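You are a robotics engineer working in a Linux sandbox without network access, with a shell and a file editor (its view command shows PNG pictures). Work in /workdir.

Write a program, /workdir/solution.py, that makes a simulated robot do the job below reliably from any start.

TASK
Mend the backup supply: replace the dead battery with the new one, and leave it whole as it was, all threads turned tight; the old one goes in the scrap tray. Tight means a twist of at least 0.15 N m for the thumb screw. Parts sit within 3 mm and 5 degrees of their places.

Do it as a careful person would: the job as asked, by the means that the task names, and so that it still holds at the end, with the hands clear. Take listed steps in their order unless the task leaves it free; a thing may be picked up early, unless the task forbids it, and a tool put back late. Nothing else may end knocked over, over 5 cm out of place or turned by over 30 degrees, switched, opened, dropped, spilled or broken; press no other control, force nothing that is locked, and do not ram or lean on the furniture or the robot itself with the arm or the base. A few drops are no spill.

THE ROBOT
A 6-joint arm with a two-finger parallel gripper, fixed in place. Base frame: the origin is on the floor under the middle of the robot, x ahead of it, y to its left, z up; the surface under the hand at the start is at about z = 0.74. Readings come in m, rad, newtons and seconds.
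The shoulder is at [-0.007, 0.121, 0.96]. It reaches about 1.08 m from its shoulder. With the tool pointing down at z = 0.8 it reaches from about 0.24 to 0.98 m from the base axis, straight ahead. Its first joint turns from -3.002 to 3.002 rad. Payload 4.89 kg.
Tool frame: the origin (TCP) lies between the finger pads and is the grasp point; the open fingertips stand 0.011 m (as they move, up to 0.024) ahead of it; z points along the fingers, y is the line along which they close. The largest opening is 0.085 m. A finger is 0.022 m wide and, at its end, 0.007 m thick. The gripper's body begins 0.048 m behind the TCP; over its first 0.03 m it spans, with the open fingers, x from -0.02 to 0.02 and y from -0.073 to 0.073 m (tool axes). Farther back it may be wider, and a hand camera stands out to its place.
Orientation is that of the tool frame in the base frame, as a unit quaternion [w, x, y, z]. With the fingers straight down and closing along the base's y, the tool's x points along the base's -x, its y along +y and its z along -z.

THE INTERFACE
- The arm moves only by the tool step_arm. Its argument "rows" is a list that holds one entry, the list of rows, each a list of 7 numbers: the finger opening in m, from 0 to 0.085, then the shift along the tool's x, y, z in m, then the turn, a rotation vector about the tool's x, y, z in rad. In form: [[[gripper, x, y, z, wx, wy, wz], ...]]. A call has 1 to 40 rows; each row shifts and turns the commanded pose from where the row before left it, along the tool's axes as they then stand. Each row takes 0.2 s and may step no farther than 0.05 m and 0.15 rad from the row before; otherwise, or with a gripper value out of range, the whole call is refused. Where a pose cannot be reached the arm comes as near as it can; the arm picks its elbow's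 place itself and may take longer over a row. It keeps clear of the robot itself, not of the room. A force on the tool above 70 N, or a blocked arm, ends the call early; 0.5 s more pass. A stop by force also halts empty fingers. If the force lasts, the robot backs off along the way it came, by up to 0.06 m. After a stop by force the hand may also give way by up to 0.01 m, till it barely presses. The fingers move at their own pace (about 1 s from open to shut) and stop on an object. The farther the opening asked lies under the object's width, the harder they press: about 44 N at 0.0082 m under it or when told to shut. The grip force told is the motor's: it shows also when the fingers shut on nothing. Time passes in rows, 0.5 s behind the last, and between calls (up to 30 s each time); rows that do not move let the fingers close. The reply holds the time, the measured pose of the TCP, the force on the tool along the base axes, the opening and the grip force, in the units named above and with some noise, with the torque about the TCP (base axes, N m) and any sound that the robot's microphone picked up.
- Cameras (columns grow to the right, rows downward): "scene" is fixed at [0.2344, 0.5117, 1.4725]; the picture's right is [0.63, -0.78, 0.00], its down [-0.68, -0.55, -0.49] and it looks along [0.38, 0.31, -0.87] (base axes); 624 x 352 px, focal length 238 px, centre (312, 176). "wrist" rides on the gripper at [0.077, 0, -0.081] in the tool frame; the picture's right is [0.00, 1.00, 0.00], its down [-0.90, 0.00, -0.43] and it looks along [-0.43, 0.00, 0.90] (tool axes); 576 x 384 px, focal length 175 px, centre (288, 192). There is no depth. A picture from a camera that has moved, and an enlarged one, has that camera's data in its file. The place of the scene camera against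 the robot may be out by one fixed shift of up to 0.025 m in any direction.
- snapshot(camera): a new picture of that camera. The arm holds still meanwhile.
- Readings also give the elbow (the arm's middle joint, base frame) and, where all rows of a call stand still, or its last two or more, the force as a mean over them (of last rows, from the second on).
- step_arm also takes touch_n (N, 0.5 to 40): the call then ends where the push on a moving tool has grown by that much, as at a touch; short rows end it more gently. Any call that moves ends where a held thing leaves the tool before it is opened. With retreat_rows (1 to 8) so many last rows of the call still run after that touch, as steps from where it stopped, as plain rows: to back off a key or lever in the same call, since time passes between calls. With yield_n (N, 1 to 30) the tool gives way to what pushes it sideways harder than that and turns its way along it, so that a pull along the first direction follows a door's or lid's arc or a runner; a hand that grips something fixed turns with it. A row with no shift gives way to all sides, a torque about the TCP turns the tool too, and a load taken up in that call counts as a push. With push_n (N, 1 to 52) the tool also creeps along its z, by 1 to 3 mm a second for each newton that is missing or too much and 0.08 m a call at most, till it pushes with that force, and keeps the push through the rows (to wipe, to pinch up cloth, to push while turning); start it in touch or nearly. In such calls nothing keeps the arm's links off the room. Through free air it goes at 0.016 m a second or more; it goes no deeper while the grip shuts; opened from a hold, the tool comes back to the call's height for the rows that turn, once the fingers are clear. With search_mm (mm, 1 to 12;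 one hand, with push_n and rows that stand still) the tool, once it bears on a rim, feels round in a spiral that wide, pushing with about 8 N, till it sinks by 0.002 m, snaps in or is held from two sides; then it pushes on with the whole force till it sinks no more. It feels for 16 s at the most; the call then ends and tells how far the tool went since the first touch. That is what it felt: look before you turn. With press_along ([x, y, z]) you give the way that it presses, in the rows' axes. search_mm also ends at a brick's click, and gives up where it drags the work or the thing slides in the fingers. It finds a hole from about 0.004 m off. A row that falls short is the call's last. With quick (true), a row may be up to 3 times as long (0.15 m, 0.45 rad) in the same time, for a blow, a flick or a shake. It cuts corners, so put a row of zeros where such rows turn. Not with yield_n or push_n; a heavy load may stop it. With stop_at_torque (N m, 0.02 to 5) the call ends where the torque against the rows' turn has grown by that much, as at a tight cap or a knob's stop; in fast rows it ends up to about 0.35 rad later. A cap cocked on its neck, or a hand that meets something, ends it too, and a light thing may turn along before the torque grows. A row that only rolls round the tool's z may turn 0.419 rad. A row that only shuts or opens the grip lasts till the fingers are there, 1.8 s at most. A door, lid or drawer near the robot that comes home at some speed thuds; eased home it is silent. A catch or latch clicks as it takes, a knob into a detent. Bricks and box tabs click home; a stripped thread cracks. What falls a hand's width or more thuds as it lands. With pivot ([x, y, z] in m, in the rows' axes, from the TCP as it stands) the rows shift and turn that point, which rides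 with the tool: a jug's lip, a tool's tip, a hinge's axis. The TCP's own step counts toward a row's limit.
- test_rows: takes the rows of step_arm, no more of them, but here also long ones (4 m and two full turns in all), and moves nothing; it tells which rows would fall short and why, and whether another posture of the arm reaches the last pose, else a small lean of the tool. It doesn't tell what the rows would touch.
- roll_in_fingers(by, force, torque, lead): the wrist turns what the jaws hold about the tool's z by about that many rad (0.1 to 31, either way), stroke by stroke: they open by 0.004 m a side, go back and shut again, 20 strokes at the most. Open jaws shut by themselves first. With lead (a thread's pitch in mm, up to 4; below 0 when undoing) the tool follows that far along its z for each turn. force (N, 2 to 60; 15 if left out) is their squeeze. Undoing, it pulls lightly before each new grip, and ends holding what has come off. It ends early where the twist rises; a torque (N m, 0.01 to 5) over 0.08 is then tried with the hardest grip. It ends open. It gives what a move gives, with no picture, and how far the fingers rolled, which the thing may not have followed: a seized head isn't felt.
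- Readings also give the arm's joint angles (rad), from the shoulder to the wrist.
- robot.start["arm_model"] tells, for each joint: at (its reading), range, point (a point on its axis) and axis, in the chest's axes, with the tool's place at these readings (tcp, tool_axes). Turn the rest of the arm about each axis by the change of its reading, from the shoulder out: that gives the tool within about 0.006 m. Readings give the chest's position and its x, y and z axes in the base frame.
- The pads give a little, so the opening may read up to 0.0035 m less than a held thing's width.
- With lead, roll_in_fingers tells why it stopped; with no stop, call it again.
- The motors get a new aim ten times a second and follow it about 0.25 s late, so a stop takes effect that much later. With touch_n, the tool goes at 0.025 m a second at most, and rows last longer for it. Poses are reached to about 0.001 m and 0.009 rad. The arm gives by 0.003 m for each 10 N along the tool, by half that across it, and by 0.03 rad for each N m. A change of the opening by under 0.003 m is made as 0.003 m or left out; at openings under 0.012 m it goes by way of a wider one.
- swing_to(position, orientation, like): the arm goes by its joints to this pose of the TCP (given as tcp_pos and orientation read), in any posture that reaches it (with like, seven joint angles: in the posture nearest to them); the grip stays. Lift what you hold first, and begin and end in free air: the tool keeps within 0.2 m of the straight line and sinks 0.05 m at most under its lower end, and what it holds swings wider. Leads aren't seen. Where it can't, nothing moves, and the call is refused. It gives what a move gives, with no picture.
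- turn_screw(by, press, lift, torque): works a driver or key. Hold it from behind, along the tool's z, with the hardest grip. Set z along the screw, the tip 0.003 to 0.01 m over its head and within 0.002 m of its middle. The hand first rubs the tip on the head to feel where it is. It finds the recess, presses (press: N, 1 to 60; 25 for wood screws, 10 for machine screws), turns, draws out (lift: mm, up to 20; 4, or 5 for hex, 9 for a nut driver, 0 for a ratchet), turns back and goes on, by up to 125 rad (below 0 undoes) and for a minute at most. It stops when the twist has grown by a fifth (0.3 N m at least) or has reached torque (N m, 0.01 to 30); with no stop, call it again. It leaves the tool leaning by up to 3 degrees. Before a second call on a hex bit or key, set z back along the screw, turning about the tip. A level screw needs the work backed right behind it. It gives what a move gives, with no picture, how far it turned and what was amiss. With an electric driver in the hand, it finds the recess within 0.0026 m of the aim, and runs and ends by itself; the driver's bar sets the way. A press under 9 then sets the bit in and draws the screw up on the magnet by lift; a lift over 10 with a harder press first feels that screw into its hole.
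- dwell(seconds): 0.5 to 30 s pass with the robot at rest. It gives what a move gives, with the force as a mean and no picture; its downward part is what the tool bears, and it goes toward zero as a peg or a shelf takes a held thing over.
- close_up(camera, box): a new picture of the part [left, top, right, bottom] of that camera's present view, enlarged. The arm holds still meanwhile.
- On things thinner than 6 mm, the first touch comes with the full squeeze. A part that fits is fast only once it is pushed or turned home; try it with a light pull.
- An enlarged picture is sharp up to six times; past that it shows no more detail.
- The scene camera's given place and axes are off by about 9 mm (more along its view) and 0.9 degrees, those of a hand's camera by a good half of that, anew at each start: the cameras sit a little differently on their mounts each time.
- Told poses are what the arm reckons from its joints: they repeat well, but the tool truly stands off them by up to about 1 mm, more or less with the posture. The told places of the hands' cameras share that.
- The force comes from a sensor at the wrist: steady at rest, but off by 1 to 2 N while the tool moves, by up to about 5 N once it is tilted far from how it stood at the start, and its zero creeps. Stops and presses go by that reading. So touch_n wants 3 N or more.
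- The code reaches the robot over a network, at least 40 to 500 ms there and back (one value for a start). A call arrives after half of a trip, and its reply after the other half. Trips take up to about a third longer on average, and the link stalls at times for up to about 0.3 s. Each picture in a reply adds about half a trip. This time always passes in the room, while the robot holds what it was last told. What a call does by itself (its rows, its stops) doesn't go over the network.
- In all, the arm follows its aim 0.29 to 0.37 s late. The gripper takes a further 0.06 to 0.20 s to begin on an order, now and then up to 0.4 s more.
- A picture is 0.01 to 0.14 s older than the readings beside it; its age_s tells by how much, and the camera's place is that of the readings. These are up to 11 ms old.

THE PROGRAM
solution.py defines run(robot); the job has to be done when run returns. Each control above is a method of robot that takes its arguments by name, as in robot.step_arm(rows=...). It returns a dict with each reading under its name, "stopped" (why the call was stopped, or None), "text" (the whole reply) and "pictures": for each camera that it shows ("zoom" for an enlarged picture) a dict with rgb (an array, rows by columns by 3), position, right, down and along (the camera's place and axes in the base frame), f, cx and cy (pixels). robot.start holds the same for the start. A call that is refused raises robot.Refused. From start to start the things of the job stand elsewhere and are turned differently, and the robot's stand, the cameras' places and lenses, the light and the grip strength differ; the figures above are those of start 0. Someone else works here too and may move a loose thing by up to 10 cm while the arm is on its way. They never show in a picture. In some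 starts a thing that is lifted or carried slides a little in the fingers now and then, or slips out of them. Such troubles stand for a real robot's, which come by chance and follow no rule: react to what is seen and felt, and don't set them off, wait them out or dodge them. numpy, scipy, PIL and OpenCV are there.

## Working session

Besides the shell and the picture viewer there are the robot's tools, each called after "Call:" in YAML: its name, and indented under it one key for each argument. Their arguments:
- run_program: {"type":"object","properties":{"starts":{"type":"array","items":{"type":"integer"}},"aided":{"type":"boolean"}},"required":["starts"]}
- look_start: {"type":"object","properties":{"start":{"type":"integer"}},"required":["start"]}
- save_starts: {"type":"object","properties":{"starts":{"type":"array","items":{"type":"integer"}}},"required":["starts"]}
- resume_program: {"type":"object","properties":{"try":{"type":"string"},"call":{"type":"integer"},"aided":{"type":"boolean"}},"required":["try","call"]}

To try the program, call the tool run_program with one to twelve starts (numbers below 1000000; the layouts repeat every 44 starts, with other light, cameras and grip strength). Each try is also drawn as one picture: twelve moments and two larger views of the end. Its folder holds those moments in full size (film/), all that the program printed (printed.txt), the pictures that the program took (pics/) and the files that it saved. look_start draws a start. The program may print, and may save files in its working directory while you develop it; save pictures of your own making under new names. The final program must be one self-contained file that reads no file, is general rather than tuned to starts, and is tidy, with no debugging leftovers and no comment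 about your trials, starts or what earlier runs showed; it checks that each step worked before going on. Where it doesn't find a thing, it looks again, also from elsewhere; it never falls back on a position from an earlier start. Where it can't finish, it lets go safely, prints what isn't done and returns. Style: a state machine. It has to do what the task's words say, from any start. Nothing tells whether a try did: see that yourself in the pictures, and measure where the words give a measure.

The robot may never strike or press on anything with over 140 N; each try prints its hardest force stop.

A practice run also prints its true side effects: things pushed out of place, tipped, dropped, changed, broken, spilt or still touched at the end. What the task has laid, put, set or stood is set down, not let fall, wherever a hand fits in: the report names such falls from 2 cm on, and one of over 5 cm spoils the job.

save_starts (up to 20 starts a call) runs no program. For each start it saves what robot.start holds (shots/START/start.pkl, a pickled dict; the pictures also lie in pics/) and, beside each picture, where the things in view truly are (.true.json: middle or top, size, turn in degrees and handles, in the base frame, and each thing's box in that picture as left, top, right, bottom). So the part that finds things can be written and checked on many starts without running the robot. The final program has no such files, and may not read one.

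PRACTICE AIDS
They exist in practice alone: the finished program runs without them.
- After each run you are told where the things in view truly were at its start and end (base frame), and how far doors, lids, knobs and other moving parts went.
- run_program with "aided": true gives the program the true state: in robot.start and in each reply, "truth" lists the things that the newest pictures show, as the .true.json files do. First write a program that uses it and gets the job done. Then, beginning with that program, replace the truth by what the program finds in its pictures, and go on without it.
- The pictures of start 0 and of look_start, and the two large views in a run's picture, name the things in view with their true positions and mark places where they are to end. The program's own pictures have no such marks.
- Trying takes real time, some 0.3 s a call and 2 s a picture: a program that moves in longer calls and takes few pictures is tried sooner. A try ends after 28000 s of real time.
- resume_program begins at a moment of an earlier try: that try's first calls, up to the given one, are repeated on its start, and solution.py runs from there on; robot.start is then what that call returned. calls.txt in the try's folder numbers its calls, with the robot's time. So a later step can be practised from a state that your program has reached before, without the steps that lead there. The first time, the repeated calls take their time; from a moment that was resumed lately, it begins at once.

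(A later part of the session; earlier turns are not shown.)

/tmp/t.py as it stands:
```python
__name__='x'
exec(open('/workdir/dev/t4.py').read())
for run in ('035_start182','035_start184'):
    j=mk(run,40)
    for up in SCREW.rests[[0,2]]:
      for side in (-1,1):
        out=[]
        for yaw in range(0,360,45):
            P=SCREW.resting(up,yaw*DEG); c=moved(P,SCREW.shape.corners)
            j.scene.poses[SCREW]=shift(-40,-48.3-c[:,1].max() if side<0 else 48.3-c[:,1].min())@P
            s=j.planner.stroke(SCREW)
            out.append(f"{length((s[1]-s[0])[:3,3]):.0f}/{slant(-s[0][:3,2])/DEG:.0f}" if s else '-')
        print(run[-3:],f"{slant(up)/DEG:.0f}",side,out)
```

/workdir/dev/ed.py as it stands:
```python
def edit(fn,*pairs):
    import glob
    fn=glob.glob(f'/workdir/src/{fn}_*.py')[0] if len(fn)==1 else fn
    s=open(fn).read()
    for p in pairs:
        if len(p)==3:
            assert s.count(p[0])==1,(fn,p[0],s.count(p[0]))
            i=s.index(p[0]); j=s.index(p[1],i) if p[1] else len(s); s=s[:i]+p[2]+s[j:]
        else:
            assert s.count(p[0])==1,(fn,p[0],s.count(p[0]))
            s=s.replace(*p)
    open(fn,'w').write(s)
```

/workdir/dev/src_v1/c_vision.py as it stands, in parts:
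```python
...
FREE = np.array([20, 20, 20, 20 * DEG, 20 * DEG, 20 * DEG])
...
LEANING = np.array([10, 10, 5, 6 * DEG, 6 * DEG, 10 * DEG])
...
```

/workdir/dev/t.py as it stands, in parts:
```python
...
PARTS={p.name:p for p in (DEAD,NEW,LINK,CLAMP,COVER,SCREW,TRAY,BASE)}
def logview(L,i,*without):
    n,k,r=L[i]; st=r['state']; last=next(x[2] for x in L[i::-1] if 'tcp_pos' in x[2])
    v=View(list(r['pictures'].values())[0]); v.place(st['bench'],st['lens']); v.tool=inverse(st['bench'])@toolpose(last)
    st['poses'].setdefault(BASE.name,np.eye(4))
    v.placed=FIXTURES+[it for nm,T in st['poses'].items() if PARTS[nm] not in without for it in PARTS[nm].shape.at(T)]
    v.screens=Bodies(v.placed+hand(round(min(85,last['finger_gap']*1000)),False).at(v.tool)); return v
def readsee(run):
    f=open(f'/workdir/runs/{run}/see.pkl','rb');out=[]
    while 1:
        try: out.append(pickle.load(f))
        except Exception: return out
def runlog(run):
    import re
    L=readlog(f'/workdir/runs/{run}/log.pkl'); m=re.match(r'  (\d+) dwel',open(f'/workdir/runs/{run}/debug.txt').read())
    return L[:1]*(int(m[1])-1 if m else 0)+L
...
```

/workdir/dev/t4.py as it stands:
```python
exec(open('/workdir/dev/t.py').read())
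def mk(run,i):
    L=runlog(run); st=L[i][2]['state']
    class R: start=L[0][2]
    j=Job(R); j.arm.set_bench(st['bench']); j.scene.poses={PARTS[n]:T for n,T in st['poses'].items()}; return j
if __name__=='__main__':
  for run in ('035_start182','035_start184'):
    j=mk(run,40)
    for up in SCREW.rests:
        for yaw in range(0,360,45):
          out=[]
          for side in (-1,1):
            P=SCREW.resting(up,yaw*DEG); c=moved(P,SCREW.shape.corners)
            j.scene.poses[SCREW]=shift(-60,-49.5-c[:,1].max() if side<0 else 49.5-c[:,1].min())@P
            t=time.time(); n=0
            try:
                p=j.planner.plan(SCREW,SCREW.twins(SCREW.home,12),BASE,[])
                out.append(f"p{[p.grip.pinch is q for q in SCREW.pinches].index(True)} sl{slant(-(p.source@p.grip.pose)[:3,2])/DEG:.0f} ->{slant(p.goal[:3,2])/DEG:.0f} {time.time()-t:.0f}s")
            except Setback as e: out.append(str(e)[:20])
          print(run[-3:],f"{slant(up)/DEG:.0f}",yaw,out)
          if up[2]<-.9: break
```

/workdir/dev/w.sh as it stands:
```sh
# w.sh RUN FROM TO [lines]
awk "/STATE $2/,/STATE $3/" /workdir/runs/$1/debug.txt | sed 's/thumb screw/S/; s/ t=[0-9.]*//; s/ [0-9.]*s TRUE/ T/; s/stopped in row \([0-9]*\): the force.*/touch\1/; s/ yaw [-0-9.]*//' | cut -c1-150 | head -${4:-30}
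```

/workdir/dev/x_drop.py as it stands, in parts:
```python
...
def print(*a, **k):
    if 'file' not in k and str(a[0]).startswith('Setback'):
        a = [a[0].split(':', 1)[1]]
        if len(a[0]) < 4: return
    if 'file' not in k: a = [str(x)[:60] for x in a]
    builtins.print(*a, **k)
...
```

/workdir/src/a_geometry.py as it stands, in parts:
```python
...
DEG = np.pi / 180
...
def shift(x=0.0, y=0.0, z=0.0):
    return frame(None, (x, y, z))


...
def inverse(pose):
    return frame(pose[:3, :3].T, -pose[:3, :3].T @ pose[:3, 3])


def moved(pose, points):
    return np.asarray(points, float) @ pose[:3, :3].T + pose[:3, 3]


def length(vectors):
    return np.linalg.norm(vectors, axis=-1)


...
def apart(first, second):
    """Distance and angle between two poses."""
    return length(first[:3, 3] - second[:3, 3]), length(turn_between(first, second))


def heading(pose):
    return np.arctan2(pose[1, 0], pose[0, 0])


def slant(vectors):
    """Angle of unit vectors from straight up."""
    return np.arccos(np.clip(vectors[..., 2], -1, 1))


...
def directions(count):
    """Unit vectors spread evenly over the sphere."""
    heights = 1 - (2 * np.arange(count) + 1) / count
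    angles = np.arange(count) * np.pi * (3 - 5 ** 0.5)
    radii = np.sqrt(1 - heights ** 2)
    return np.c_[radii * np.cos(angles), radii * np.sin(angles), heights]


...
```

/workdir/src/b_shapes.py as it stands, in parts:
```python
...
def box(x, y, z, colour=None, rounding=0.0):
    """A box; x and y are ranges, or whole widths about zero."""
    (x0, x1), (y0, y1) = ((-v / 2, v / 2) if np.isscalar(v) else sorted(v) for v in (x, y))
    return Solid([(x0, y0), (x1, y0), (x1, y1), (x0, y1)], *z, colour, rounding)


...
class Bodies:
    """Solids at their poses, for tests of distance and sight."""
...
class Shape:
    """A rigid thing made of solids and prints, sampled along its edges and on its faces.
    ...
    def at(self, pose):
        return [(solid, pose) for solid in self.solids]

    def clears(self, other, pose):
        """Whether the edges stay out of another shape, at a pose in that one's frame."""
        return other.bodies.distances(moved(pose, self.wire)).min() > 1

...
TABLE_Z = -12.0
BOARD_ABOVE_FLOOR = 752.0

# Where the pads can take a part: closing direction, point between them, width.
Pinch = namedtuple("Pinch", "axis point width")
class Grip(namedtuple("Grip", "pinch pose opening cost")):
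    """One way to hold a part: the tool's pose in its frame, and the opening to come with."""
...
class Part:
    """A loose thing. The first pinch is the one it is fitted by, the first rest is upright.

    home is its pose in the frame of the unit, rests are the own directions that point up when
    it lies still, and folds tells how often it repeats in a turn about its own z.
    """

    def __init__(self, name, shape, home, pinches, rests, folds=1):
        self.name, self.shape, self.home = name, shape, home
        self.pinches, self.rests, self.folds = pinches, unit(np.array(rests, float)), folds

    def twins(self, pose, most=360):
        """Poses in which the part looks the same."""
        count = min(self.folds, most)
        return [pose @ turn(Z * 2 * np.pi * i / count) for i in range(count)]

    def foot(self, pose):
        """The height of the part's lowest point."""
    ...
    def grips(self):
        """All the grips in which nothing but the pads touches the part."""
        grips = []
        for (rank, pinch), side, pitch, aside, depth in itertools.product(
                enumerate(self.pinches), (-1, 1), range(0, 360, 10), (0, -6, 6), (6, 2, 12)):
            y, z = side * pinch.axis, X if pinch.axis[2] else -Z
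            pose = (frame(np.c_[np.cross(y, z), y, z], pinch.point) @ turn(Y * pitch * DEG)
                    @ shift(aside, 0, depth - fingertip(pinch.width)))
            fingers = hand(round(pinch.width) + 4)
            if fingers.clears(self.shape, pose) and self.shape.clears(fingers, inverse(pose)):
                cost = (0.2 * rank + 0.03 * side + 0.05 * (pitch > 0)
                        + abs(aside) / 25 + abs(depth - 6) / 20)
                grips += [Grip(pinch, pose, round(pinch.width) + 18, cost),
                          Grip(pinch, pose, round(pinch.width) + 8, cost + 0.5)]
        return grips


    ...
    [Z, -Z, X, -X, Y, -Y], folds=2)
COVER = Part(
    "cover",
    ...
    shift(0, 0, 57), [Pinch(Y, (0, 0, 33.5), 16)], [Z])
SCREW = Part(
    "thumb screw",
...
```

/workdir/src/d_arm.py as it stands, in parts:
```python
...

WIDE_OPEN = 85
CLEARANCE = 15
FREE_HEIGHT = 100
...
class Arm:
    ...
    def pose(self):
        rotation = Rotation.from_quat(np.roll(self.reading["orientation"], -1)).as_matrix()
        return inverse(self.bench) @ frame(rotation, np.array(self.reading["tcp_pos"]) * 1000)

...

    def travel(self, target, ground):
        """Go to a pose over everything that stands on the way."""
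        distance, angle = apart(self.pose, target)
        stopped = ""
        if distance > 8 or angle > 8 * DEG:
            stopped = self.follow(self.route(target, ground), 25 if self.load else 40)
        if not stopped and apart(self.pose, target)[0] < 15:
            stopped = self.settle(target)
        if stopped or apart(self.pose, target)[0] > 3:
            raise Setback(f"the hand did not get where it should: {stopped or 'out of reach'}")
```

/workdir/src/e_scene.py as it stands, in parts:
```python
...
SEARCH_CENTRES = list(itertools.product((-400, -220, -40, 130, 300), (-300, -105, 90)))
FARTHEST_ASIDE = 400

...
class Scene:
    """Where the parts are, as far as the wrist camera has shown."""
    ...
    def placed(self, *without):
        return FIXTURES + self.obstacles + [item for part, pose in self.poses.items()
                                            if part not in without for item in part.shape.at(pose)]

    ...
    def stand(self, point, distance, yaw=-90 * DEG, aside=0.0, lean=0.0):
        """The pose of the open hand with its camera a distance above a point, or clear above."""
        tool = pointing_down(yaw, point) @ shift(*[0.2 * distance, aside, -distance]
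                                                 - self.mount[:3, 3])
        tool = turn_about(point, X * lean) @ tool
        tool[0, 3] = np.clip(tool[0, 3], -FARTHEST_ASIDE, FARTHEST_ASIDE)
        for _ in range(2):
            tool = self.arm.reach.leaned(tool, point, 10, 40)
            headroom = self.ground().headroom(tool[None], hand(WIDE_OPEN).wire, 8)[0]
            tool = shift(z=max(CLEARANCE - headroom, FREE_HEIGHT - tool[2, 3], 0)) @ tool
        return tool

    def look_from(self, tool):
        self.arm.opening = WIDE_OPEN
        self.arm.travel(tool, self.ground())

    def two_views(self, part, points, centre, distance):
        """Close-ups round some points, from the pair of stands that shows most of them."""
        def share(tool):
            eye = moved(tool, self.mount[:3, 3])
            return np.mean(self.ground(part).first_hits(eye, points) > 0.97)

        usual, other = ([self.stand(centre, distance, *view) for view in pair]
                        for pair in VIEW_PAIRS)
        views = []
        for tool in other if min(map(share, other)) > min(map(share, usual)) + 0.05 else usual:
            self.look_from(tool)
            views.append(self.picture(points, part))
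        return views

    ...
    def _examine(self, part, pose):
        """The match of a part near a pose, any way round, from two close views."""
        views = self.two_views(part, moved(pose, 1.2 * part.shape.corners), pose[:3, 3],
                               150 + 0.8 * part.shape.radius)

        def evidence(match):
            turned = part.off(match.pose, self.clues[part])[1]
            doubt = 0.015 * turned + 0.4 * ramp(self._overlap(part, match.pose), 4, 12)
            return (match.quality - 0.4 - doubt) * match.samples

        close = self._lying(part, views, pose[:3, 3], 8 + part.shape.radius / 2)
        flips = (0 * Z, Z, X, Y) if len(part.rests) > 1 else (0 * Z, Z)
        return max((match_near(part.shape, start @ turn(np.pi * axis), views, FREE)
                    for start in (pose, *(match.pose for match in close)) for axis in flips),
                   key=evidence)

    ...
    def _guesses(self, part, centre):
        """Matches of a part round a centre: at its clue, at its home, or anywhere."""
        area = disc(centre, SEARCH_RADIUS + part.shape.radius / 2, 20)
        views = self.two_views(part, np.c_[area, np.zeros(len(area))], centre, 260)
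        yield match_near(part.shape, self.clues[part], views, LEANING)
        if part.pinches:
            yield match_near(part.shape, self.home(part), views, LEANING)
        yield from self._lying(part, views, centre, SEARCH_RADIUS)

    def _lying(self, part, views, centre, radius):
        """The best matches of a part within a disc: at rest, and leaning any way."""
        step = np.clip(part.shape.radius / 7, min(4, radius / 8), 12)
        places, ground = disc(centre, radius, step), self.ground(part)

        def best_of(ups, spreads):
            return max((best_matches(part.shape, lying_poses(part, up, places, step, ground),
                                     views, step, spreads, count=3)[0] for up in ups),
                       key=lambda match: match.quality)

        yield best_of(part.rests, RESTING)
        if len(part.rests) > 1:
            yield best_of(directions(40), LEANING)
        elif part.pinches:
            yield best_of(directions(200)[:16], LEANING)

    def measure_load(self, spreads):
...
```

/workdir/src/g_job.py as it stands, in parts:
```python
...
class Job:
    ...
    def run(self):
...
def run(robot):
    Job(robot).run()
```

Call:
run_program:
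  starts: [201,202,203,204,205,206,207,220]
  aided: true

```text
start 201: the program ran to its end; ended at 948 s after 209 calls; force stops 0; side effects: none; picture: runs/043_start201/film.png
truly, at the start (base frame, m): new battery middle [0.815, 0.455, 0.781], turned -39.0 degrees; supply cover middle [0.566, 0.601, 0.816], turned -45.0 degrees; thumb screw middle [0.516, 0.651, 0.835], turned -45.0 degrees; ups scrap top [0.449, 0.831, 0.756], turned -45.0 degrees; backup supply unit middle [0.566, 0.601, 0.791], turned -45.0 degrees
truly, at the end (base frame, m): new battery middle [0.815, 0.455, 0.781], turned -39.0 degrees; supply cover middle [0.566, 0.602, 0.817], turned -45.0 degrees; thumb screw middle [0.516, 0.651, 0.835], turned 134.0 degrees; ups scrap top [0.449, 0.831, 0.756], turned -45.0 degrees; backup supply unit middle [0.566, 0.601, 0.791], turned -45.0 degrees; grey job board middle [0.573, 0.608, 0.746], turned -45.0 degrees; scrap tray middle [0.449, 0.831, 0.767], turned -45.0 degrees; backup supply leaflet middle [0.771, 0.816, 0.873], turned -44.0 degrees
INJECT cover (-160 -28 117)
INJECT cover (-114 -19 113)
The supply is mended.

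start 202: the program ran to its end; ended at 843 s after 194 calls; force stops 0; side effects: none; picture: runs/043_start202/film.png
truly, at the start (base frame, m): new battery middle [0.73, 0.31, 0.781], turned -50.0 degrees; supply cover middle [0.53, 0.424, 0.816], turned -45.0 degrees; thumb screw middle [0.481, 0.474, 0.835], turned -45.0 degrees; ups scrap top [0.414, 0.654, 0.756], turned -45.0 degrees; backup supply unit middle [0.53, 0.424, 0.791], turned -45.0 degrees; grey job board middle [0.537, 0.431, 0.746], turned -45.0 degrees; scrap tray middle [0.414, 0.654, 0.767], turned -45.0 degrees; backup supply leaflet middle [0.733, 0.639, 0.873], turned -44.0 degrees
truly, at the end (base frame, m): new battery middle [0.73, 0.31, 0.781], turned -50.0 degrees; supply cover middle [0.531, 0.424, 0.817], turned -45.0 degrees; thumb screw middle [0.481, 0.474, 0.835], turned 154.0 degrees; ups scrap top [0.414, 0.654, 0.756], turned -45.0 degrees; backup supply unit middle [0.53, 0.424, 0.791], turned -45.0 degrees; grey job board middle [0.537, 0.431, 0.746], turned -45.0 degrees; scrap tray middle [0.414, 0.654, 0.767], turned -45.0 degrees; backup supply leaflet middle [0.733, 0.639, 0.873], turned -44.0 degrees
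INJECT cover (-160 -28 118)
INJECT cover (-160 -28 117)
The supply is mended.

start 203: the program ran to its end; ended at 862 s after 195 calls; force stops 0; side effects: none; picture: runs/043_start203/film.png
truly, at the start (base frame, m): new battery middle [0.806, 0.424, 0.781], turned 153.0 degrees; supply cover middle [0.495, 0.53, 0.816], turned -45.0 degrees; thumb screw middle [0.445, 0.58, 0.835], turned -45.0 degrees; ups scrap top [0.378, 0.76, 0.756], turned -45.0 degrees; backup supply unit middle [0.495, 0.53, 0.791], turned -45.0 degrees; grey job board middle [0.502, 0.537, 0.746], turned -45.0 degrees
truly, at the end (base frame, m): new battery middle [0.806, 0.424, 0.781], turned 153.0 degrees; supply cover middle [0.495, 0.53, 0.817], turned -45.0 degrees; thumb screw middle [0.445, 0.58, 0.835], turned 167.0 degrees; ups scrap top [0.378, 0.76, 0.756], turned -45.0 degrees; backup supply unit middle [0.495, 0.53, 0.791], turned -45.0 degrees; grey job board middle [0.502, 0.537, 0.746], turned -45.0 degrees; scrap tray middle [0.378, 0.76, 0.767], turned -45.0 degrees; backup supply leaflet middle [0.712, 0.737, 0.873], turned -45.0 degrees
INJECT cover (-161 -28 118)
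INJECT cover (-202 -50 93)
The supply is mended.

start 204: the program ran to its end; ended at 882 s after 215 calls; force stops 0; side effects: none; picture: runs/043_start204/film.png
truly, at the start (base frame, m): new battery middle [0.726, 0.521, 0.781], turned -98.0 degrees; supply cover middle [0.495, 0.672, 0.816], turned -45.0 degrees; thumb screw middle [0.445, 0.721, 0.835], turned -45.0 degrees; ups scrap top [0.378, 0.902, 0.756], turned -45.0 degrees
truly, at the end (base frame, m): new battery middle [0.726, 0.521, 0.781], turned -98.0 degrees; supply cover middle [0.495, 0.672, 0.817], turned -45.0 degrees; thumb screw middle [0.445, 0.721, 0.835], turned -24.0 degrees; ups scrap top [0.378, 0.902, 0.756], turned -45.0 degrees; backup supply unit middle [0.495, 0.672, 0.791], turned -45.0 degrees; grey job board middle [0.502, 0.679, 0.746], turned -45.0 degrees; scrap tray middle [0.378, 0.902, 0.767], turned -45.0 degrees; backup supply leaflet middle [0.696, 0.873, 0.873], turned -45.0 degrees
INJECT cover (-41 -7 113)
INJECT cover (-216 -57 81)
The supply is mended.

start 205: the program ran to its end; ended at 866 s after 193 calls; force stops 0; side effects: none; picture: runs/043_start205/film.png
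truly, at the start (base frame, m): new battery middle [0.858, 0.417, 0.781], turned 93.0 degrees; supply cover middle [0.566, 0.53, 0.816], turned -45.0 degrees; thumb screw middle [0.516, 0.58, 0.835], turned -45.0 degrees; ups scrap top [0.449, 0.76, 0.756], turned -45.0 degrees; backup supply unit middle [0.566, 0.53, 0.791], turned -45.0 degrees; grey job board middle [0.573, 0.537, 0.746], turned -45.0 degrees
truly, at the end (base frame, m): new battery middle [0.858, 0.417, 0.781], turned 93.0 degrees; supply cover middle [0.566, 0.53, 0.817], turned -45.0 degrees; thumb screw middle [0.516, 0.58, 0.835], turned 178.0 degrees; ups scrap top [0.449, 0.76, 0.756], turned -45.0 degrees; backup supply unit middle [0.566, 0.53, 0.791], turned -45.0 degrees; grey job board middle [0.573, 0.537, 0.746], turned -45.0 degrees; scrap tray middle [0.449, 0.76, 0.767], turned -45.0 degrees; backup supply leaflet middle [0.758, 0.746, 0.873], turned -43.0 degrees
INJECT cover (-160 -29 118)
INJECT cover (-194 -40 107)
The supply is mended.

start 206: the program ran to its end; ended at 976 s after 226 calls; force stops 0; side effects: none; picture: runs/043_start206/film.png
truly, at the start (base frame, m): new battery middle [0.851, 0.404, 0.781], turned -2.0 degrees; supply cover middle [0.566, 0.53, 0.816], turned -45.0 degrees; thumb screw middle [0.516, 0.58, 0.835], turned -45.0 degrees; ups scrap top [0.449, 0.76, 0.756], turned -45.0 degrees; backup supply unit middle [0.566, 0.53, 0.791], turned -45.0 degrees
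truly, at the end (base frame, m): new battery middle [0.851, 0.404, 0.781], turned -2.0 degrees; supply cover middle [0.566, 0.53, 0.817], turned -45.0 degrees; thumb screw middle [0.516, 0.58, 0.835], turned 175.0 degrees; ups scrap top [0.449, 0.76, 0.756], turned -45.0 degrees; backup supply unit middle [0.566, 0.53, 0.791], turned -45.0 degrees; grey job board middle [0.573, 0.537, 0.746], turned -45.0 degrees; scrap tray middle [0.449, 0.76, 0.767], turned -45.0 degrees; backup supply leaflet middle [0.767, 0.732, 0.873], turned -45.0 degrees
INJECT cover (-160 -28 118)
INJECT cover (-160 -27 118)
 the hand did not get where it should: stopped in row 6: the
The supply is mended.

start 207: the program ran to its end; ended at 801 s after 195 calls; force stops 0; side effects: none; picture: runs/043_start207/film.png
truly, at the start (base frame, m): new battery middle [0.741, 0.488, 0.781], turned -74.0 degrees; supply cover middle [0.46, 0.636, 0.816], turned -45.0 degrees; thumb screw middle [0.41, 0.686, 0.835], turned -45.0 degrees; ups scrap top [0.343, 0.866, 0.756], turned -45.0 degrees
truly, at the end (base frame, m): new battery middle [0.741, 0.488, 0.781], turned -74.0 degrees; supply cover middle [0.46, 0.636, 0.817], turned -45.0 degrees; thumb screw middle [0.41, 0.686, 0.835], turned 167.0 degrees; ups scrap top [0.343, 0.866, 0.756], turned -45.0 degrees; backup supply unit middle [0.459, 0.636, 0.791], turned -45.0 degrees; grey job board middle [0.467, 0.643, 0.746], turned -45.0 degrees; scrap tray middle [0.343, 0.866, 0.767], turned -45.0 degrees; backup supply leaflet middle [0.691, 0.818, 0.873], turned -45.0 degrees
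INJECT cover (-60 -11 112)
INJECT cover (-174 -36 118)
The supply is mended.

start 220: the program ran to its end; ended at 1405 s after 328 calls; force stops 0; side effects: none; picture: runs/043_start220/film.png
truly, at the start (base frame, m): new battery middle [0.597, 0.45, 0.781], turned -159.0 degrees; supply cover middle [0.424, 0.601, 0.816], turned -45.0 degrees; thumb screw middle [0.375, 0.651, 0.835], turned -45.0 degrees; ups scrap top [0.307, 0.831, 0.756], turned -45.0 degrees; blue staff t-shirt middle [0.772, 0.256, 0.784], its own corners (two of the hem, then the upper outer ends) [[0.711, 0.184, 0.743], [0.767, 0.276, 0.742], [0.806, 0.108, 0.752], [0.682, 0.249, 0.741]], the middle of its top edge [0.872, 0.311, 0.745], 12% lying open
truly, at the end (base frame, m): new battery middle [0.597, 0.45, 0.781], turned -159.0 degrees; supply cover middle [0.229, 0.522, 0.772], turned -42.0 degrees; terminal link middle [0.407, 0.618, 0.813], turned -45.0 degrees; battery clamp middle [0.461, 0.564, 0.807], turned -45.0 degrees; thumb screw middle [0.267, 0.571, 0.765], turned 176.0 degrees; dead battery middle [0.444, 0.581, 0.786], turned -45.0 degrees; ups scrap top [0.307, 0.831, 0.756], turned -45.0 degrees; backup supply unit middle [0.424, 0.601, 0.791], turned -45.0 degrees; grey job board middle [0.431, 0.608, 0.746], turned -45.0 degrees; backup supply leaflet middle [0.639, 0.794, 0.873], turned -45.0 degrees; scrap tray middle [0.307, 0.831, 0.767], turned -45.0 degrees; blue staff t-shirt middle [0.772, 0.256, 0.784], its own corners (two of the hem, then the upper outer ends) [[0.711, 0.184, 0.743], [0.767, 0.276, 0.742], [0.806, 0.108, 0.752], [0.682, 0.249, 0.741]], the middle of its top edge [0.872, 0.311, 0.745], 12% lying open
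INJECT cover (-121 -20 112)
 the hand did not get where it should: out of reach.
 the hand did not get where it should: stopped in row 4: the
 the hand did not get where it should: out of reach.
 the hand did not get where it should: out of reach.
TIME CAP
```

```bash
cd /workdir; awk '/INJECT/{p=1} p&&/^SEE.*x2/{k=$2; q=$0; sub(/.*q=/,"",q); q=q+0; if(k!=last||q>bq){bq=q;best=$0}; last=k; next} p&&/PLAN|SETB|INJ|STATE|out of reach,/{if(best&&/PLAN/)print best; best=""; print}' runs/043_start220/debug.txt | sed 's/ t=[0-9.]*//; s/ [0-9.]*s TRUE/ T/; s/ d(.*) a([^)]*)//; s/out of reach, approached as far as the arm can//; s/ F([^)]*)//' | cut -c1-170 | head -36
```

```text
INJECT cover (-121 -20 112)
SETBACK 
STATE REMOVE_COVER after call 88
  142 step21 (82.5 -318.1 202.6) y-90.3 u(-27.3 0.3 -96.2) gap=85.1/0.1 : row 18 (row 18: the arm would meet the robot's body; short by 0.011 m an
  143 step4T8 (83.6 -318.8 203.1) y-90.1 u(-27 0 -96.3) gap=85.1/0.1 : row 2 (row 2: the arm would meet the robot's body; short by 0.004 m and 
  144 step3T8 (83.5 -318.8 203.1) y-90.1 u(-27 0 -96.3) gap=85.1/0.0 : row 1 (row 1: the arm would meet the robot's body; short by 0.005 m and 
  145 step3T8 (83.5 -318.8 203.1) y-90.1 u(-27 0 -96.3) gap=85.1/0.1 : row 1 (row 1: the arm would meet the robot's body; short by 0.005 m and 
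SETBACK the hand did not get where it should: out of reach
STATE REMOVE_COVER after call 151
SEE 161 cover x2 q=0.85 (-58.5 -44.2 57.2) y-15.0 u(-3.9 74.7 66.4) T (-60 -51.8 62.1) yaw -15.0 tilt 48
PLAN cover grip (0 0 51.8) y0.0 u(0 0) open 34 goal (-230 -65 25) y0.0 u(0 0) 0.0s
SETBACK the hand did not get where it should: stopped in row 4: the held thing left the tool; the commanded pose is now the measured one
STATE REMOVE_COVER after call 173
  228 step11 (88.3 -323.3 201.5) y-90.1 u(-27 0 -96.3) gap=85.1/0.0 : row 8 (row 8: the arm would meet the robot's body; short by 0.003 m and 
  229 step2T8 (88.1 -323.2 201.5) y-90.1 u(-27.3 0.1 -96.2) gap=85.1/0.0 : row 1 (row 1: the arm would meet the robot's body; short by 0.003 m and 
  230 step2T8 (89.2 -322.9 201.5) y-90.1 u(-27.2 0.1 -96.2) gap=85.1/0.1 : row 1 (row 1: the arm would meet the robot's body; short by 0.003 m and 
  231 step2T8 (89.2 -322.9 201.5) y-90.1 u(-27.3 0.1 -96.2) gap=85.1/0.1 : row 1 (row 1: the arm would meet the robot's body; short by 0.003 m and 
SETBACK the hand did not get where it should: out of reach
STATE REMOVE_COVER after call 234
  291 step11 (87.3 -322.9 200.8) y-89.9 u(-27.6 -0.1 -96.1) gap=85.1/0.1 : row 8 (row 8: the arm would meet the robot's body; short by 0.004 m and 
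  292 step2T8 (87.2 -322.7 200.8) y-89.9 u(-27.2 -0.1 -96.2) gap=85.1/0.0 : row 1 (row 1: the arm would meet the robot's body; short by 0.004 m and 
  293 step2T8 (87.2 -322.7 200.8) y-89.9 u(-27.2 -0.1 -96.2) gap=85.1/0.0 : row 1 (row 1: the arm would meet the robot's body; short by 0.005 m and 
  294 step2T8 (87.2 -322.7 200.8) y-89.9 u(-27.2 -0.1 -96.2) gap=85.1/0.0 : row 1 (row 1: the arm would meet the robot's body; short by 0.005 m and 
SETBACK the hand did not get where it should: out of reach
STATE REMOVE_COVER after call 298
```

View /workdir/runs/043_start220/film.png

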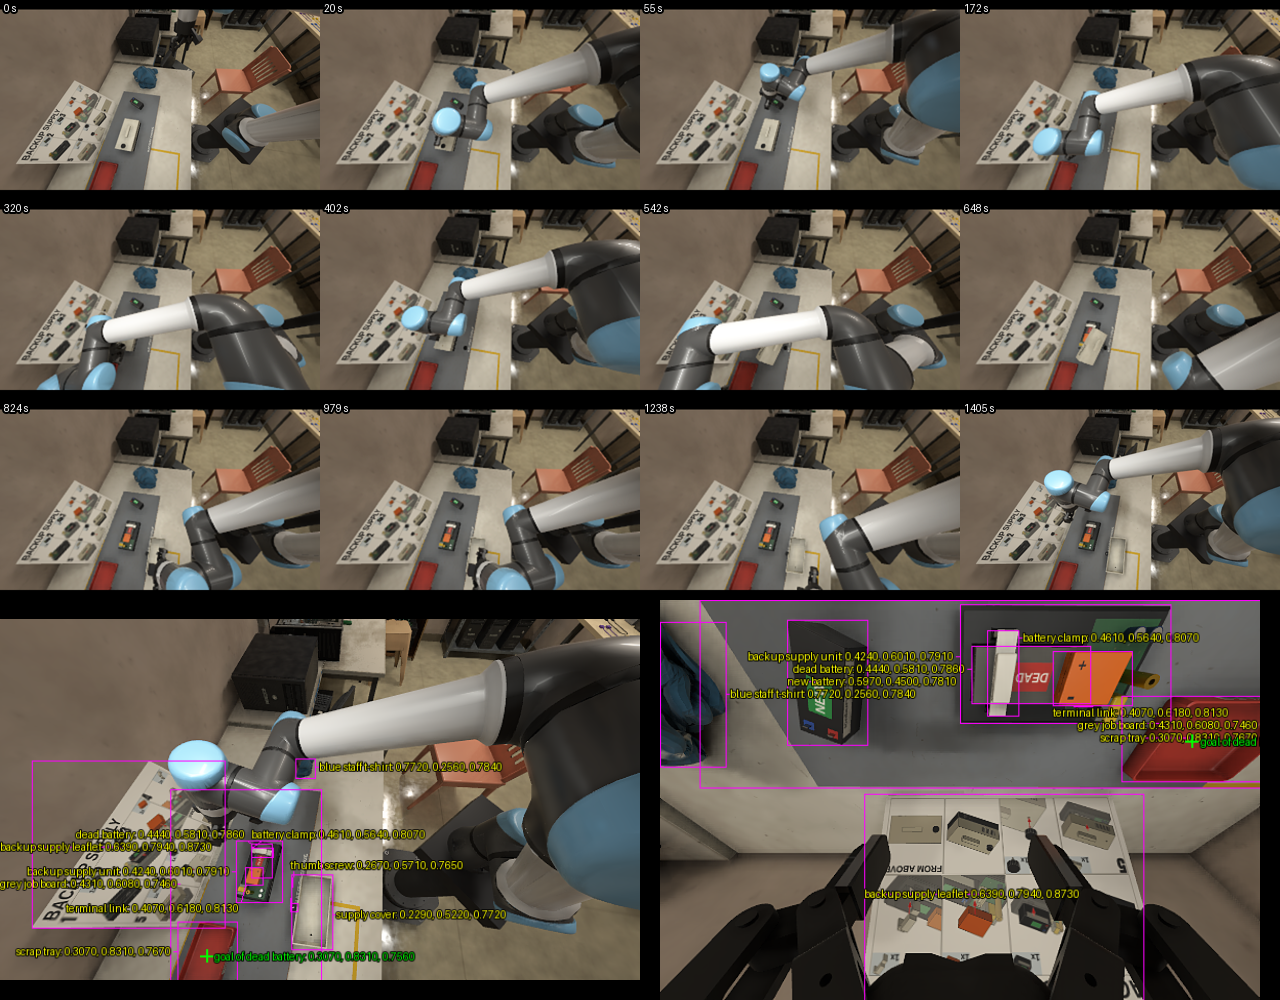

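```bash
cd /workdir && rm -rf dev/src_v2 && cp -r src dev/src_v2 && cat > /tmp/e.py <<'EOF'
exec(open('dev/ed.py').read())
edit('b',('''    it lies still, and folds tells how often it repeats in a turn about its own z.
    """

    def __init__(self, name, shape, home, pinches, rests, folds=1):
        self.name, self.shape, self.home = name, shape, home
''','''    it lies still, and folds tells how often it repeats in a turn about its own z. A hollow
    part has a shell, which is what the fingers meet.
    """

    def __init__(self, name, shape, home, pinches, rests, folds=1, shell=None):
        self.name, self.shape, self.shell, self.home = name, shape, shell or shape, home
'''),
("fingers.clears(self.shape, pose) and self.shape.clears(fingers, inverse(pose))","fingers.clears(self.shell, pose) and self.shell.clears(fingers, inverse(pose))"),
('''                grips += [Grip(pinch, pose, round(pinch.width) + 18, cost),
''','''                grips += [Grip(pinch, pose, min(round(pinch.width) + 18, WIDE_OPEN), cost),
'''),
('''BOARD_ABOVE_FLOOR = 752.0
''','''BOARD_ABOVE_FLOOR = 752.0
WIDE_OPEN = 85
'''),
('''COVER = Part(''','''SCREW = Part(''','''HANDLE = box((-23, 47), 15.3, (22, 39.3), rounding=2)
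COVER = Part(
    "cover",
    Shape([box(180.4, 96.4, (-25, 25), "light"), HANDLE], spacing=4),
    shift(0, 0, 57),
    [Pinch(Y, (0, 0, 33.5), 16), Pinch(X, (12, 0, 34), 70),
     *(Pinch(X, (88.7 * s, 0, -17), 3) for s in (1, -1))],
    [Z, Y, -Y, (0, 0.35, -1), (0, -0.35, -1)],
    shell=Shape([box(180.4, 96.4, (22, 25)), HANDLE,
                 *(box(180.4, (45.2 * s, 48.2 * s), (-25, 25)) for s in (1, -1)),
                 *(box((87.2 * s, 90.2 * s), 96.4, (-25, 25)) for s in (1, -1))], spacing=8))
'''))
edit('d',('''WIDE_OPEN = 85
''',''),
('''    def travel(self, target, ground):
        """Go to a pose over everything that stands on the way."""''','''    def travel(self, target, ground, slack=3):
        """Go to within slack mm of a pose, over everything that stands on the way."""'''),
("apart(self.pose, target)[0] > 3:","apart(self.pose, target)[0] > slack:"))
edit('e',("FARTHEST_ASIDE = 400","STAND_LIMITS = (-400, -265), (400, 250)"),
("tool[0, 3] = np.clip(tool[0, 3], -FARTHEST_ASIDE, FARTHEST_ASIDE)","tool[:2, 3] = np.clip(tool[:2, 3], *STAND_LIMITS)"),
('''    def look_from(self, tool):''','''    def two_views''','''    def look_from(self, tool):
        """Take the open hand to a stand, over all parts and over where lost ones were last."""
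        lost = [item for part, pose in self.clues.items() if part not in self.poses
                for item in part.shape.at(pose)]
        self.arm.opening = WIDE_OPEN
        self.arm.travel(tool, Bodies(self.placed() + lost), slack=50)

'''),
('''        if len(part.rests) > 1:
            yield best_of(directions(40), LEANING)
        elif part.pinches:
            yield best_of(directions(200)[:16], LEANING)
''','''        if part.pinches:
            ups = directions(max(40, round(part.shape.radius ** 2 / 80)))
            for group in np.split(ups, [len(ups) // 4]):
                yield best_of(group, LEANING)
'''),
("flips = (0 * Z, Z, X, Y) if len(part.rests) > 1 else (0 * Z, Z)","flips = (0 * Z, Z, X, Y) if part.pinches else (0 * Z, Z)"),
('"""The best matches of a part within a disc: at rest, and leaning any way."""','"""The best matches of a part within a disc: at rest, leaning, and tumbled."""'))
EOF
python /tmp/e.py; cat > dev/t5.py <<'EOF'
exec(open('/workdir/dev/t.py').read())
from multiprocessing import Pool
def one(run):
    L=runlog(run); S=[s for s in readsee(run) if s[1]==COVER.name and s[2]==2]
    out=[];done=set();last={}
    for s in S:
        if s[0] in done: continue
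        close=bool(np.all(s[6][0]==FREE))
        done.add(s[0]); i=s[0]; j=max(k for k in range(i) if L[k][2].get('pictures'))
        st=L[i][2]['state']; t=next((t for t in L[i][2].get('truth') or [] if COVER.name in t['name']),None)
        if not t: continue
        c=moved(inverse(st['bench']),np.array(t['centre'])*1000)
        if close in last and length(c-last[close])<2 or close and length(s[3][:3,3]-c)>70: continue
        last[close]=c
        views=[logview(L,k,COVER) for k in (j,i)]
        sc=Scene.__new__(Scene); sc.two_views=lambda *a:views; sc.obstacles=[]
        sc.poses={PARTS[n]:T for n,T in st['poses'].items()}; sc.clues={PARTS[n]:T for n,T in st['clues'].items()}
        t0=time.process_time()
        ms=[sc._examine(COVER,s[3])] if close else list(sc._guesses(COVER,np.array([*sc.clues[COVER][:2,3],25])))[2:]
        out.append(f"{run[-3:]} {i} {'C' if close else 'F'} T{t['tilt']} "+' | '.join(f"q{m.quality:.2f} t{slant(m.pose[:3,2])/DEG:.0f} e{length(moved(m.pose,[0,0,7])-c):.0f} y{(heading(m.pose)/DEG-t['yaw']+heading(st['bench'])/DEG+180)%360-180:.0f}" for m in ms)+f" {time.process_time()-t0:.0f}s")
    return out
with Pool(2) as p:
    for o in p.imap(one,sys.argv[1:]): print('\n'.join(o),flush=True)
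EOF
OMP_NUM_THREADS=1 OPENBLAS_NUM_THREADS=1 timeout 570 python dev/t5.py 043_start220 043_start201 043_start204 043_start206 043_start207 042_start193 042_start198
```

```text
220 96 F T48 q0.15 t160 e105 y10 | q0.83 t48 e3 y0 | q0.89 t132 e16 y-180 49s
220 104 C T48 q0.81 t48 e3 y0 64s
220 179 F T180 q0.20 t5 e248 y88 | q0.20 t27 e255 y89 | q0.31 t145 e279 y174 59s
220 187 C T180 q0.48 t180 e2 y-0 53s
201 98 F T24 q0.25 t88 e31 y-180 | q0.94 t24 e1 y-0 | q0.96 t156 e14 y180 52s
201 102 C T24 q0.86 t24 e1 y-0 67s
201 125 F T0 q0.90 t0 e1 y0 | q0.41 t0 e37 y0 | q0.51 t180 e34 y-180 60s
201 129 C T0 q0.90 t0 e1 y0 51s
201 148 F T26 q0.18 t89 e31 y177 | q0.86 t26 e1 y1 | q0.90 t154 e14 y1 59s
201 152 C T26 q0.85 t26 e1 y1 55s
204 116 F T0 q0.34 t161 e95 y-1 | q0.78 t0 e1 y-0 | q0.52 t55 e145 y-169 56s
204 120 C T0 q0.74 t0 e1 y-0 56s
204 155 F T0 q0.82 t0 e2 y-0 | q0.76 t0 e2 y180 | q0.47 t180 e37 y-0 52s
204 159 C T0 q0.75 t0 e2 y-0 52s
```

```bash
cd /workdir && ls && ls src dev && wc -l src/*.py && diff -r src dev/src_v2 | head -200
```

```text
build.py
dev
mk.sh
mont.py
pics
runs
shots
solution.py
src
start0
dev:
bench
bench.py
cal.py
cal0.pkl
cal0b.pkl
calt.py
d.sh
debug.py
ed.py
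final_v1.py
geom0.py
i.sh
lib0.py
m1.py
m2.py
m3.py
m4.py
mkbench.py
moves.py
pp.py
s.sh
show.py
src_v1
src_v2
t.py
t1.py
t2.py
t3.py
t4.py
t5.py
v0.py
w.sh
x_drop.py
x_exp.py
x_ins.py

src:
a_geometry.py
b_shapes.py
c_vision.py
d_arm.py
e_scene.py
f_handling.py
g_job.py
  120 src/a_geometry.py
  397 src/b_shapes.py
  310 src/c_vision.py
  183 src/d_arm.py
  289 src/e_scene.py
  335 src/f_handling.py
  176 src/g_job.py
 1810 total
diff -r src/b_shapes.py dev/src_v2/b_shapes.py
212d211
< WIDE_OPEN = 85
231,232c230
<     it lies still, and folds tells how often it repeats in a turn about its own z. A hollow
<     part has a shell, which is what the fingers meet.
---
>     it lies still, and folds tells how often it repeats in a turn about its own z.
235,236c233,234
<     def __init__(self, name, shape, home, pinches, rests, folds=1, shell=None):
<         self.name, self.shape, self.shell, self.home = name, shape, shell or shape, home
---
>     def __init__(self, name, shape, home, pinches, rests, folds=1):
>         self.name, self.shape, self.home = name, shape, home
286c284
<             if fingers.clears(self.shell, pose) and self.shell.clears(fingers, inverse(pose)):
---
>             if fingers.clears(self.shape, pose) and self.shape.clears(fingers, inverse(pose)):
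289c287
<                 grips += [Grip(pinch, pose, min(round(pinch.width) + 18, WIDE_OPEN), cost),
---
>                 grips += [Grip(pinch, pose, round(pinch.width) + 18, cost),
326d323
< HANDLE = box((-23, 47), 15.3, (22, 39.3), rounding=2)
329,336c326,328
<     Shape([box(180.4, 96.4, (-25, 25), "light"), HANDLE], spacing=4),
<     shift(0, 0, 57),
<     [Pinch(Y, (0, 0, 33.5), 16), Pinch(X, (12, 0, 34), 70),
<      *(Pinch(X, (88.7 * s, 0, -17), 3) for s in (1, -1))],
<     [Z, Y, -Y, (0, 0.35, -1), (0, -0.35, -1)],
<     shell=Shape([box(180.4, 96.4, (22, 25)), HANDLE,
<                  *(box(180.4, (45.2 * s, 48.2 * s), (-25, 25)) for s in (1, -1)),
<                  *(box((87.2 * s, 90.2 * s), 96.4, (-25, 25)) for s in (1, -1))], spacing=8))
---
>     Shape([box(180.4, 96.4, (-25, 25), "light"), box((-23, 47), 15.3, (22, 39.3), rounding=2)],
>           spacing=4),
>     shift(0, 0, 57), [Pinch(Y, (0, 0, 33.5), 16)], [Z])
diff -r src/d_arm.py dev/src_v2/d_arm.py
2a3
> WIDE_OPEN = 85
172,173c173,174
<     def travel(self, target, ground, slack=3):
<         """Go to within slack mm of a pose, over everything that stands on the way."""
---
>     def travel(self, target, ground):
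>         """Go to a pose over everything that stands on the way."""
180c181
<         if stopped or apart(self.pose, target)[0] > slack:
---
>         if stopped or apart(self.pose, target)[0] > 3:
diff -r src/e_scene.py dev/src_v2/e_scene.py
8c8
< STAND_LIMITS = (-400, -265), (400, 250)
---
> FARTHEST_ASIDE = 400
79c79
<         tool[:2, 3] = np.clip(tool[:2, 3], *STAND_LIMITS)
---
>         tool[0, 3] = np.clip(tool[0, 3], -FARTHEST_ASIDE, FARTHEST_ASIDE)
87,89d86
<         """Take the open hand to a stand, over all parts and over where lost ones were last."""
<         lost = [item for part, pose in self.clues.items() if part not in self.poses
<                 for item in part.shape.at(pose)]
91c88
<         self.arm.travel(tool, Bodies(self.placed() + lost), slack=50)
---
>         self.arm.travel(tool, self.ground())
242c239
<         flips = (0 * Z, Z, X, Y) if part.pinches else (0 * Z, Z)
---
>         flips = (0 * Z, Z, X, Y) if len(part.rests) > 1 else (0 * Z, Z)
264c261
<         """The best matches of a part within a disc: at rest, leaning, and tumbled."""
---
>         """The best matches of a part within a disc: at rest, and leaning any way."""
274,277c271,274
<         if part.pinches:
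<             ups = directions(max(40, round(part.shape.radius ** 2 / 80)))
<             for group in np.split(ups, [len(ups) // 4]):
<                 yield best_of(group, LEANING)
---
>         if len(part.rests) > 1:
>             yield best_of(directions(40), LEANING)
>         elif part.pinches:
>             yield best_of(directions(200)[:16], LEANING)
```

```bash
cd /workdir && cat build.py && cat dev/ed.py && cat dev/w.sh
```

```text
"""build.py [final] [stop=STATE] [from=TRY:STATE] [extra=file]"""
import sys,glob,pickle,base64,re
src=''.join(open(f).read() for f in sorted(glob.glob('/workdir/src/*.py')))
opt=dict(a.split('=') for a in sys.argv[1:] if '=' in a)
if 'final' not in sys.argv:
    if 'from' in opt:
        t,state,k=(opt.pop('from')+':0').split(':')[:3]
        n=int(re.findall(rf'STATE {state} after call (\d+)',open(f'/workdir/runs/{t}/debug.txt').read())[int(k)])
        f=open(f'/workdir/runs/{t}/log.pkl','rb'); L=[pickle.load(f) for _ in range(n+2)]
        start=L[0][2]; start['pictures']={'wrist':dict(start['pictures']['wrist'],rgb=None)}
        opt['resume']=base64.b64encode(pickle.dumps((start,L[n+1][2]['state'],n))).decode(); opt['state']=state
        print('resume',t,'call',n)
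    extra=open(opt.pop('extra')).read() if 'extra' in opt else ''
    src+=f'\nOPT = {opt!r}\n'+open('/workdir/dev/debug.py').read()+extra
open('/workdir/solution.py','w').write(src)
compile(src,'solution.py','exec'); print(src.count('\n'),'lines')
def edit(fn,*pairs):
    import glob
    fn=glob.glob(f'/workdir/src/{fn}_*.py')[0] if len(fn)==1 else fn
    s=open(fn).read()
    for p in pairs:
        if len(p)==3:
            assert s.count(p[0])==1,(fn,p[0],s.count(p[0]))
            i=s.index(p[0]); j=s.index(p[1],i) if p[1] else len(s); s=s[:i]+p[2]+s[j:]
        else:
            assert s.count(p[0])==1,(fn,p[0],s.count(p[0]))
            s=s.replace(*p)
    open(fn,'w').write(s)
# w.sh RUN FROM TO [lines]
awk "/STATE $2/,/STATE $3/" /workdir/runs/$1/debug.txt | sed 's/thumb screw/S/; s/ t=[0-9.]*//; s/ [0-9.]*s TRUE/ T/; s/stopped in row \([0-9]*\): the force.*/touch\1/; s/ yaw [-0-9.]*//' | cut -c1-150 | head -${4:-30}
```

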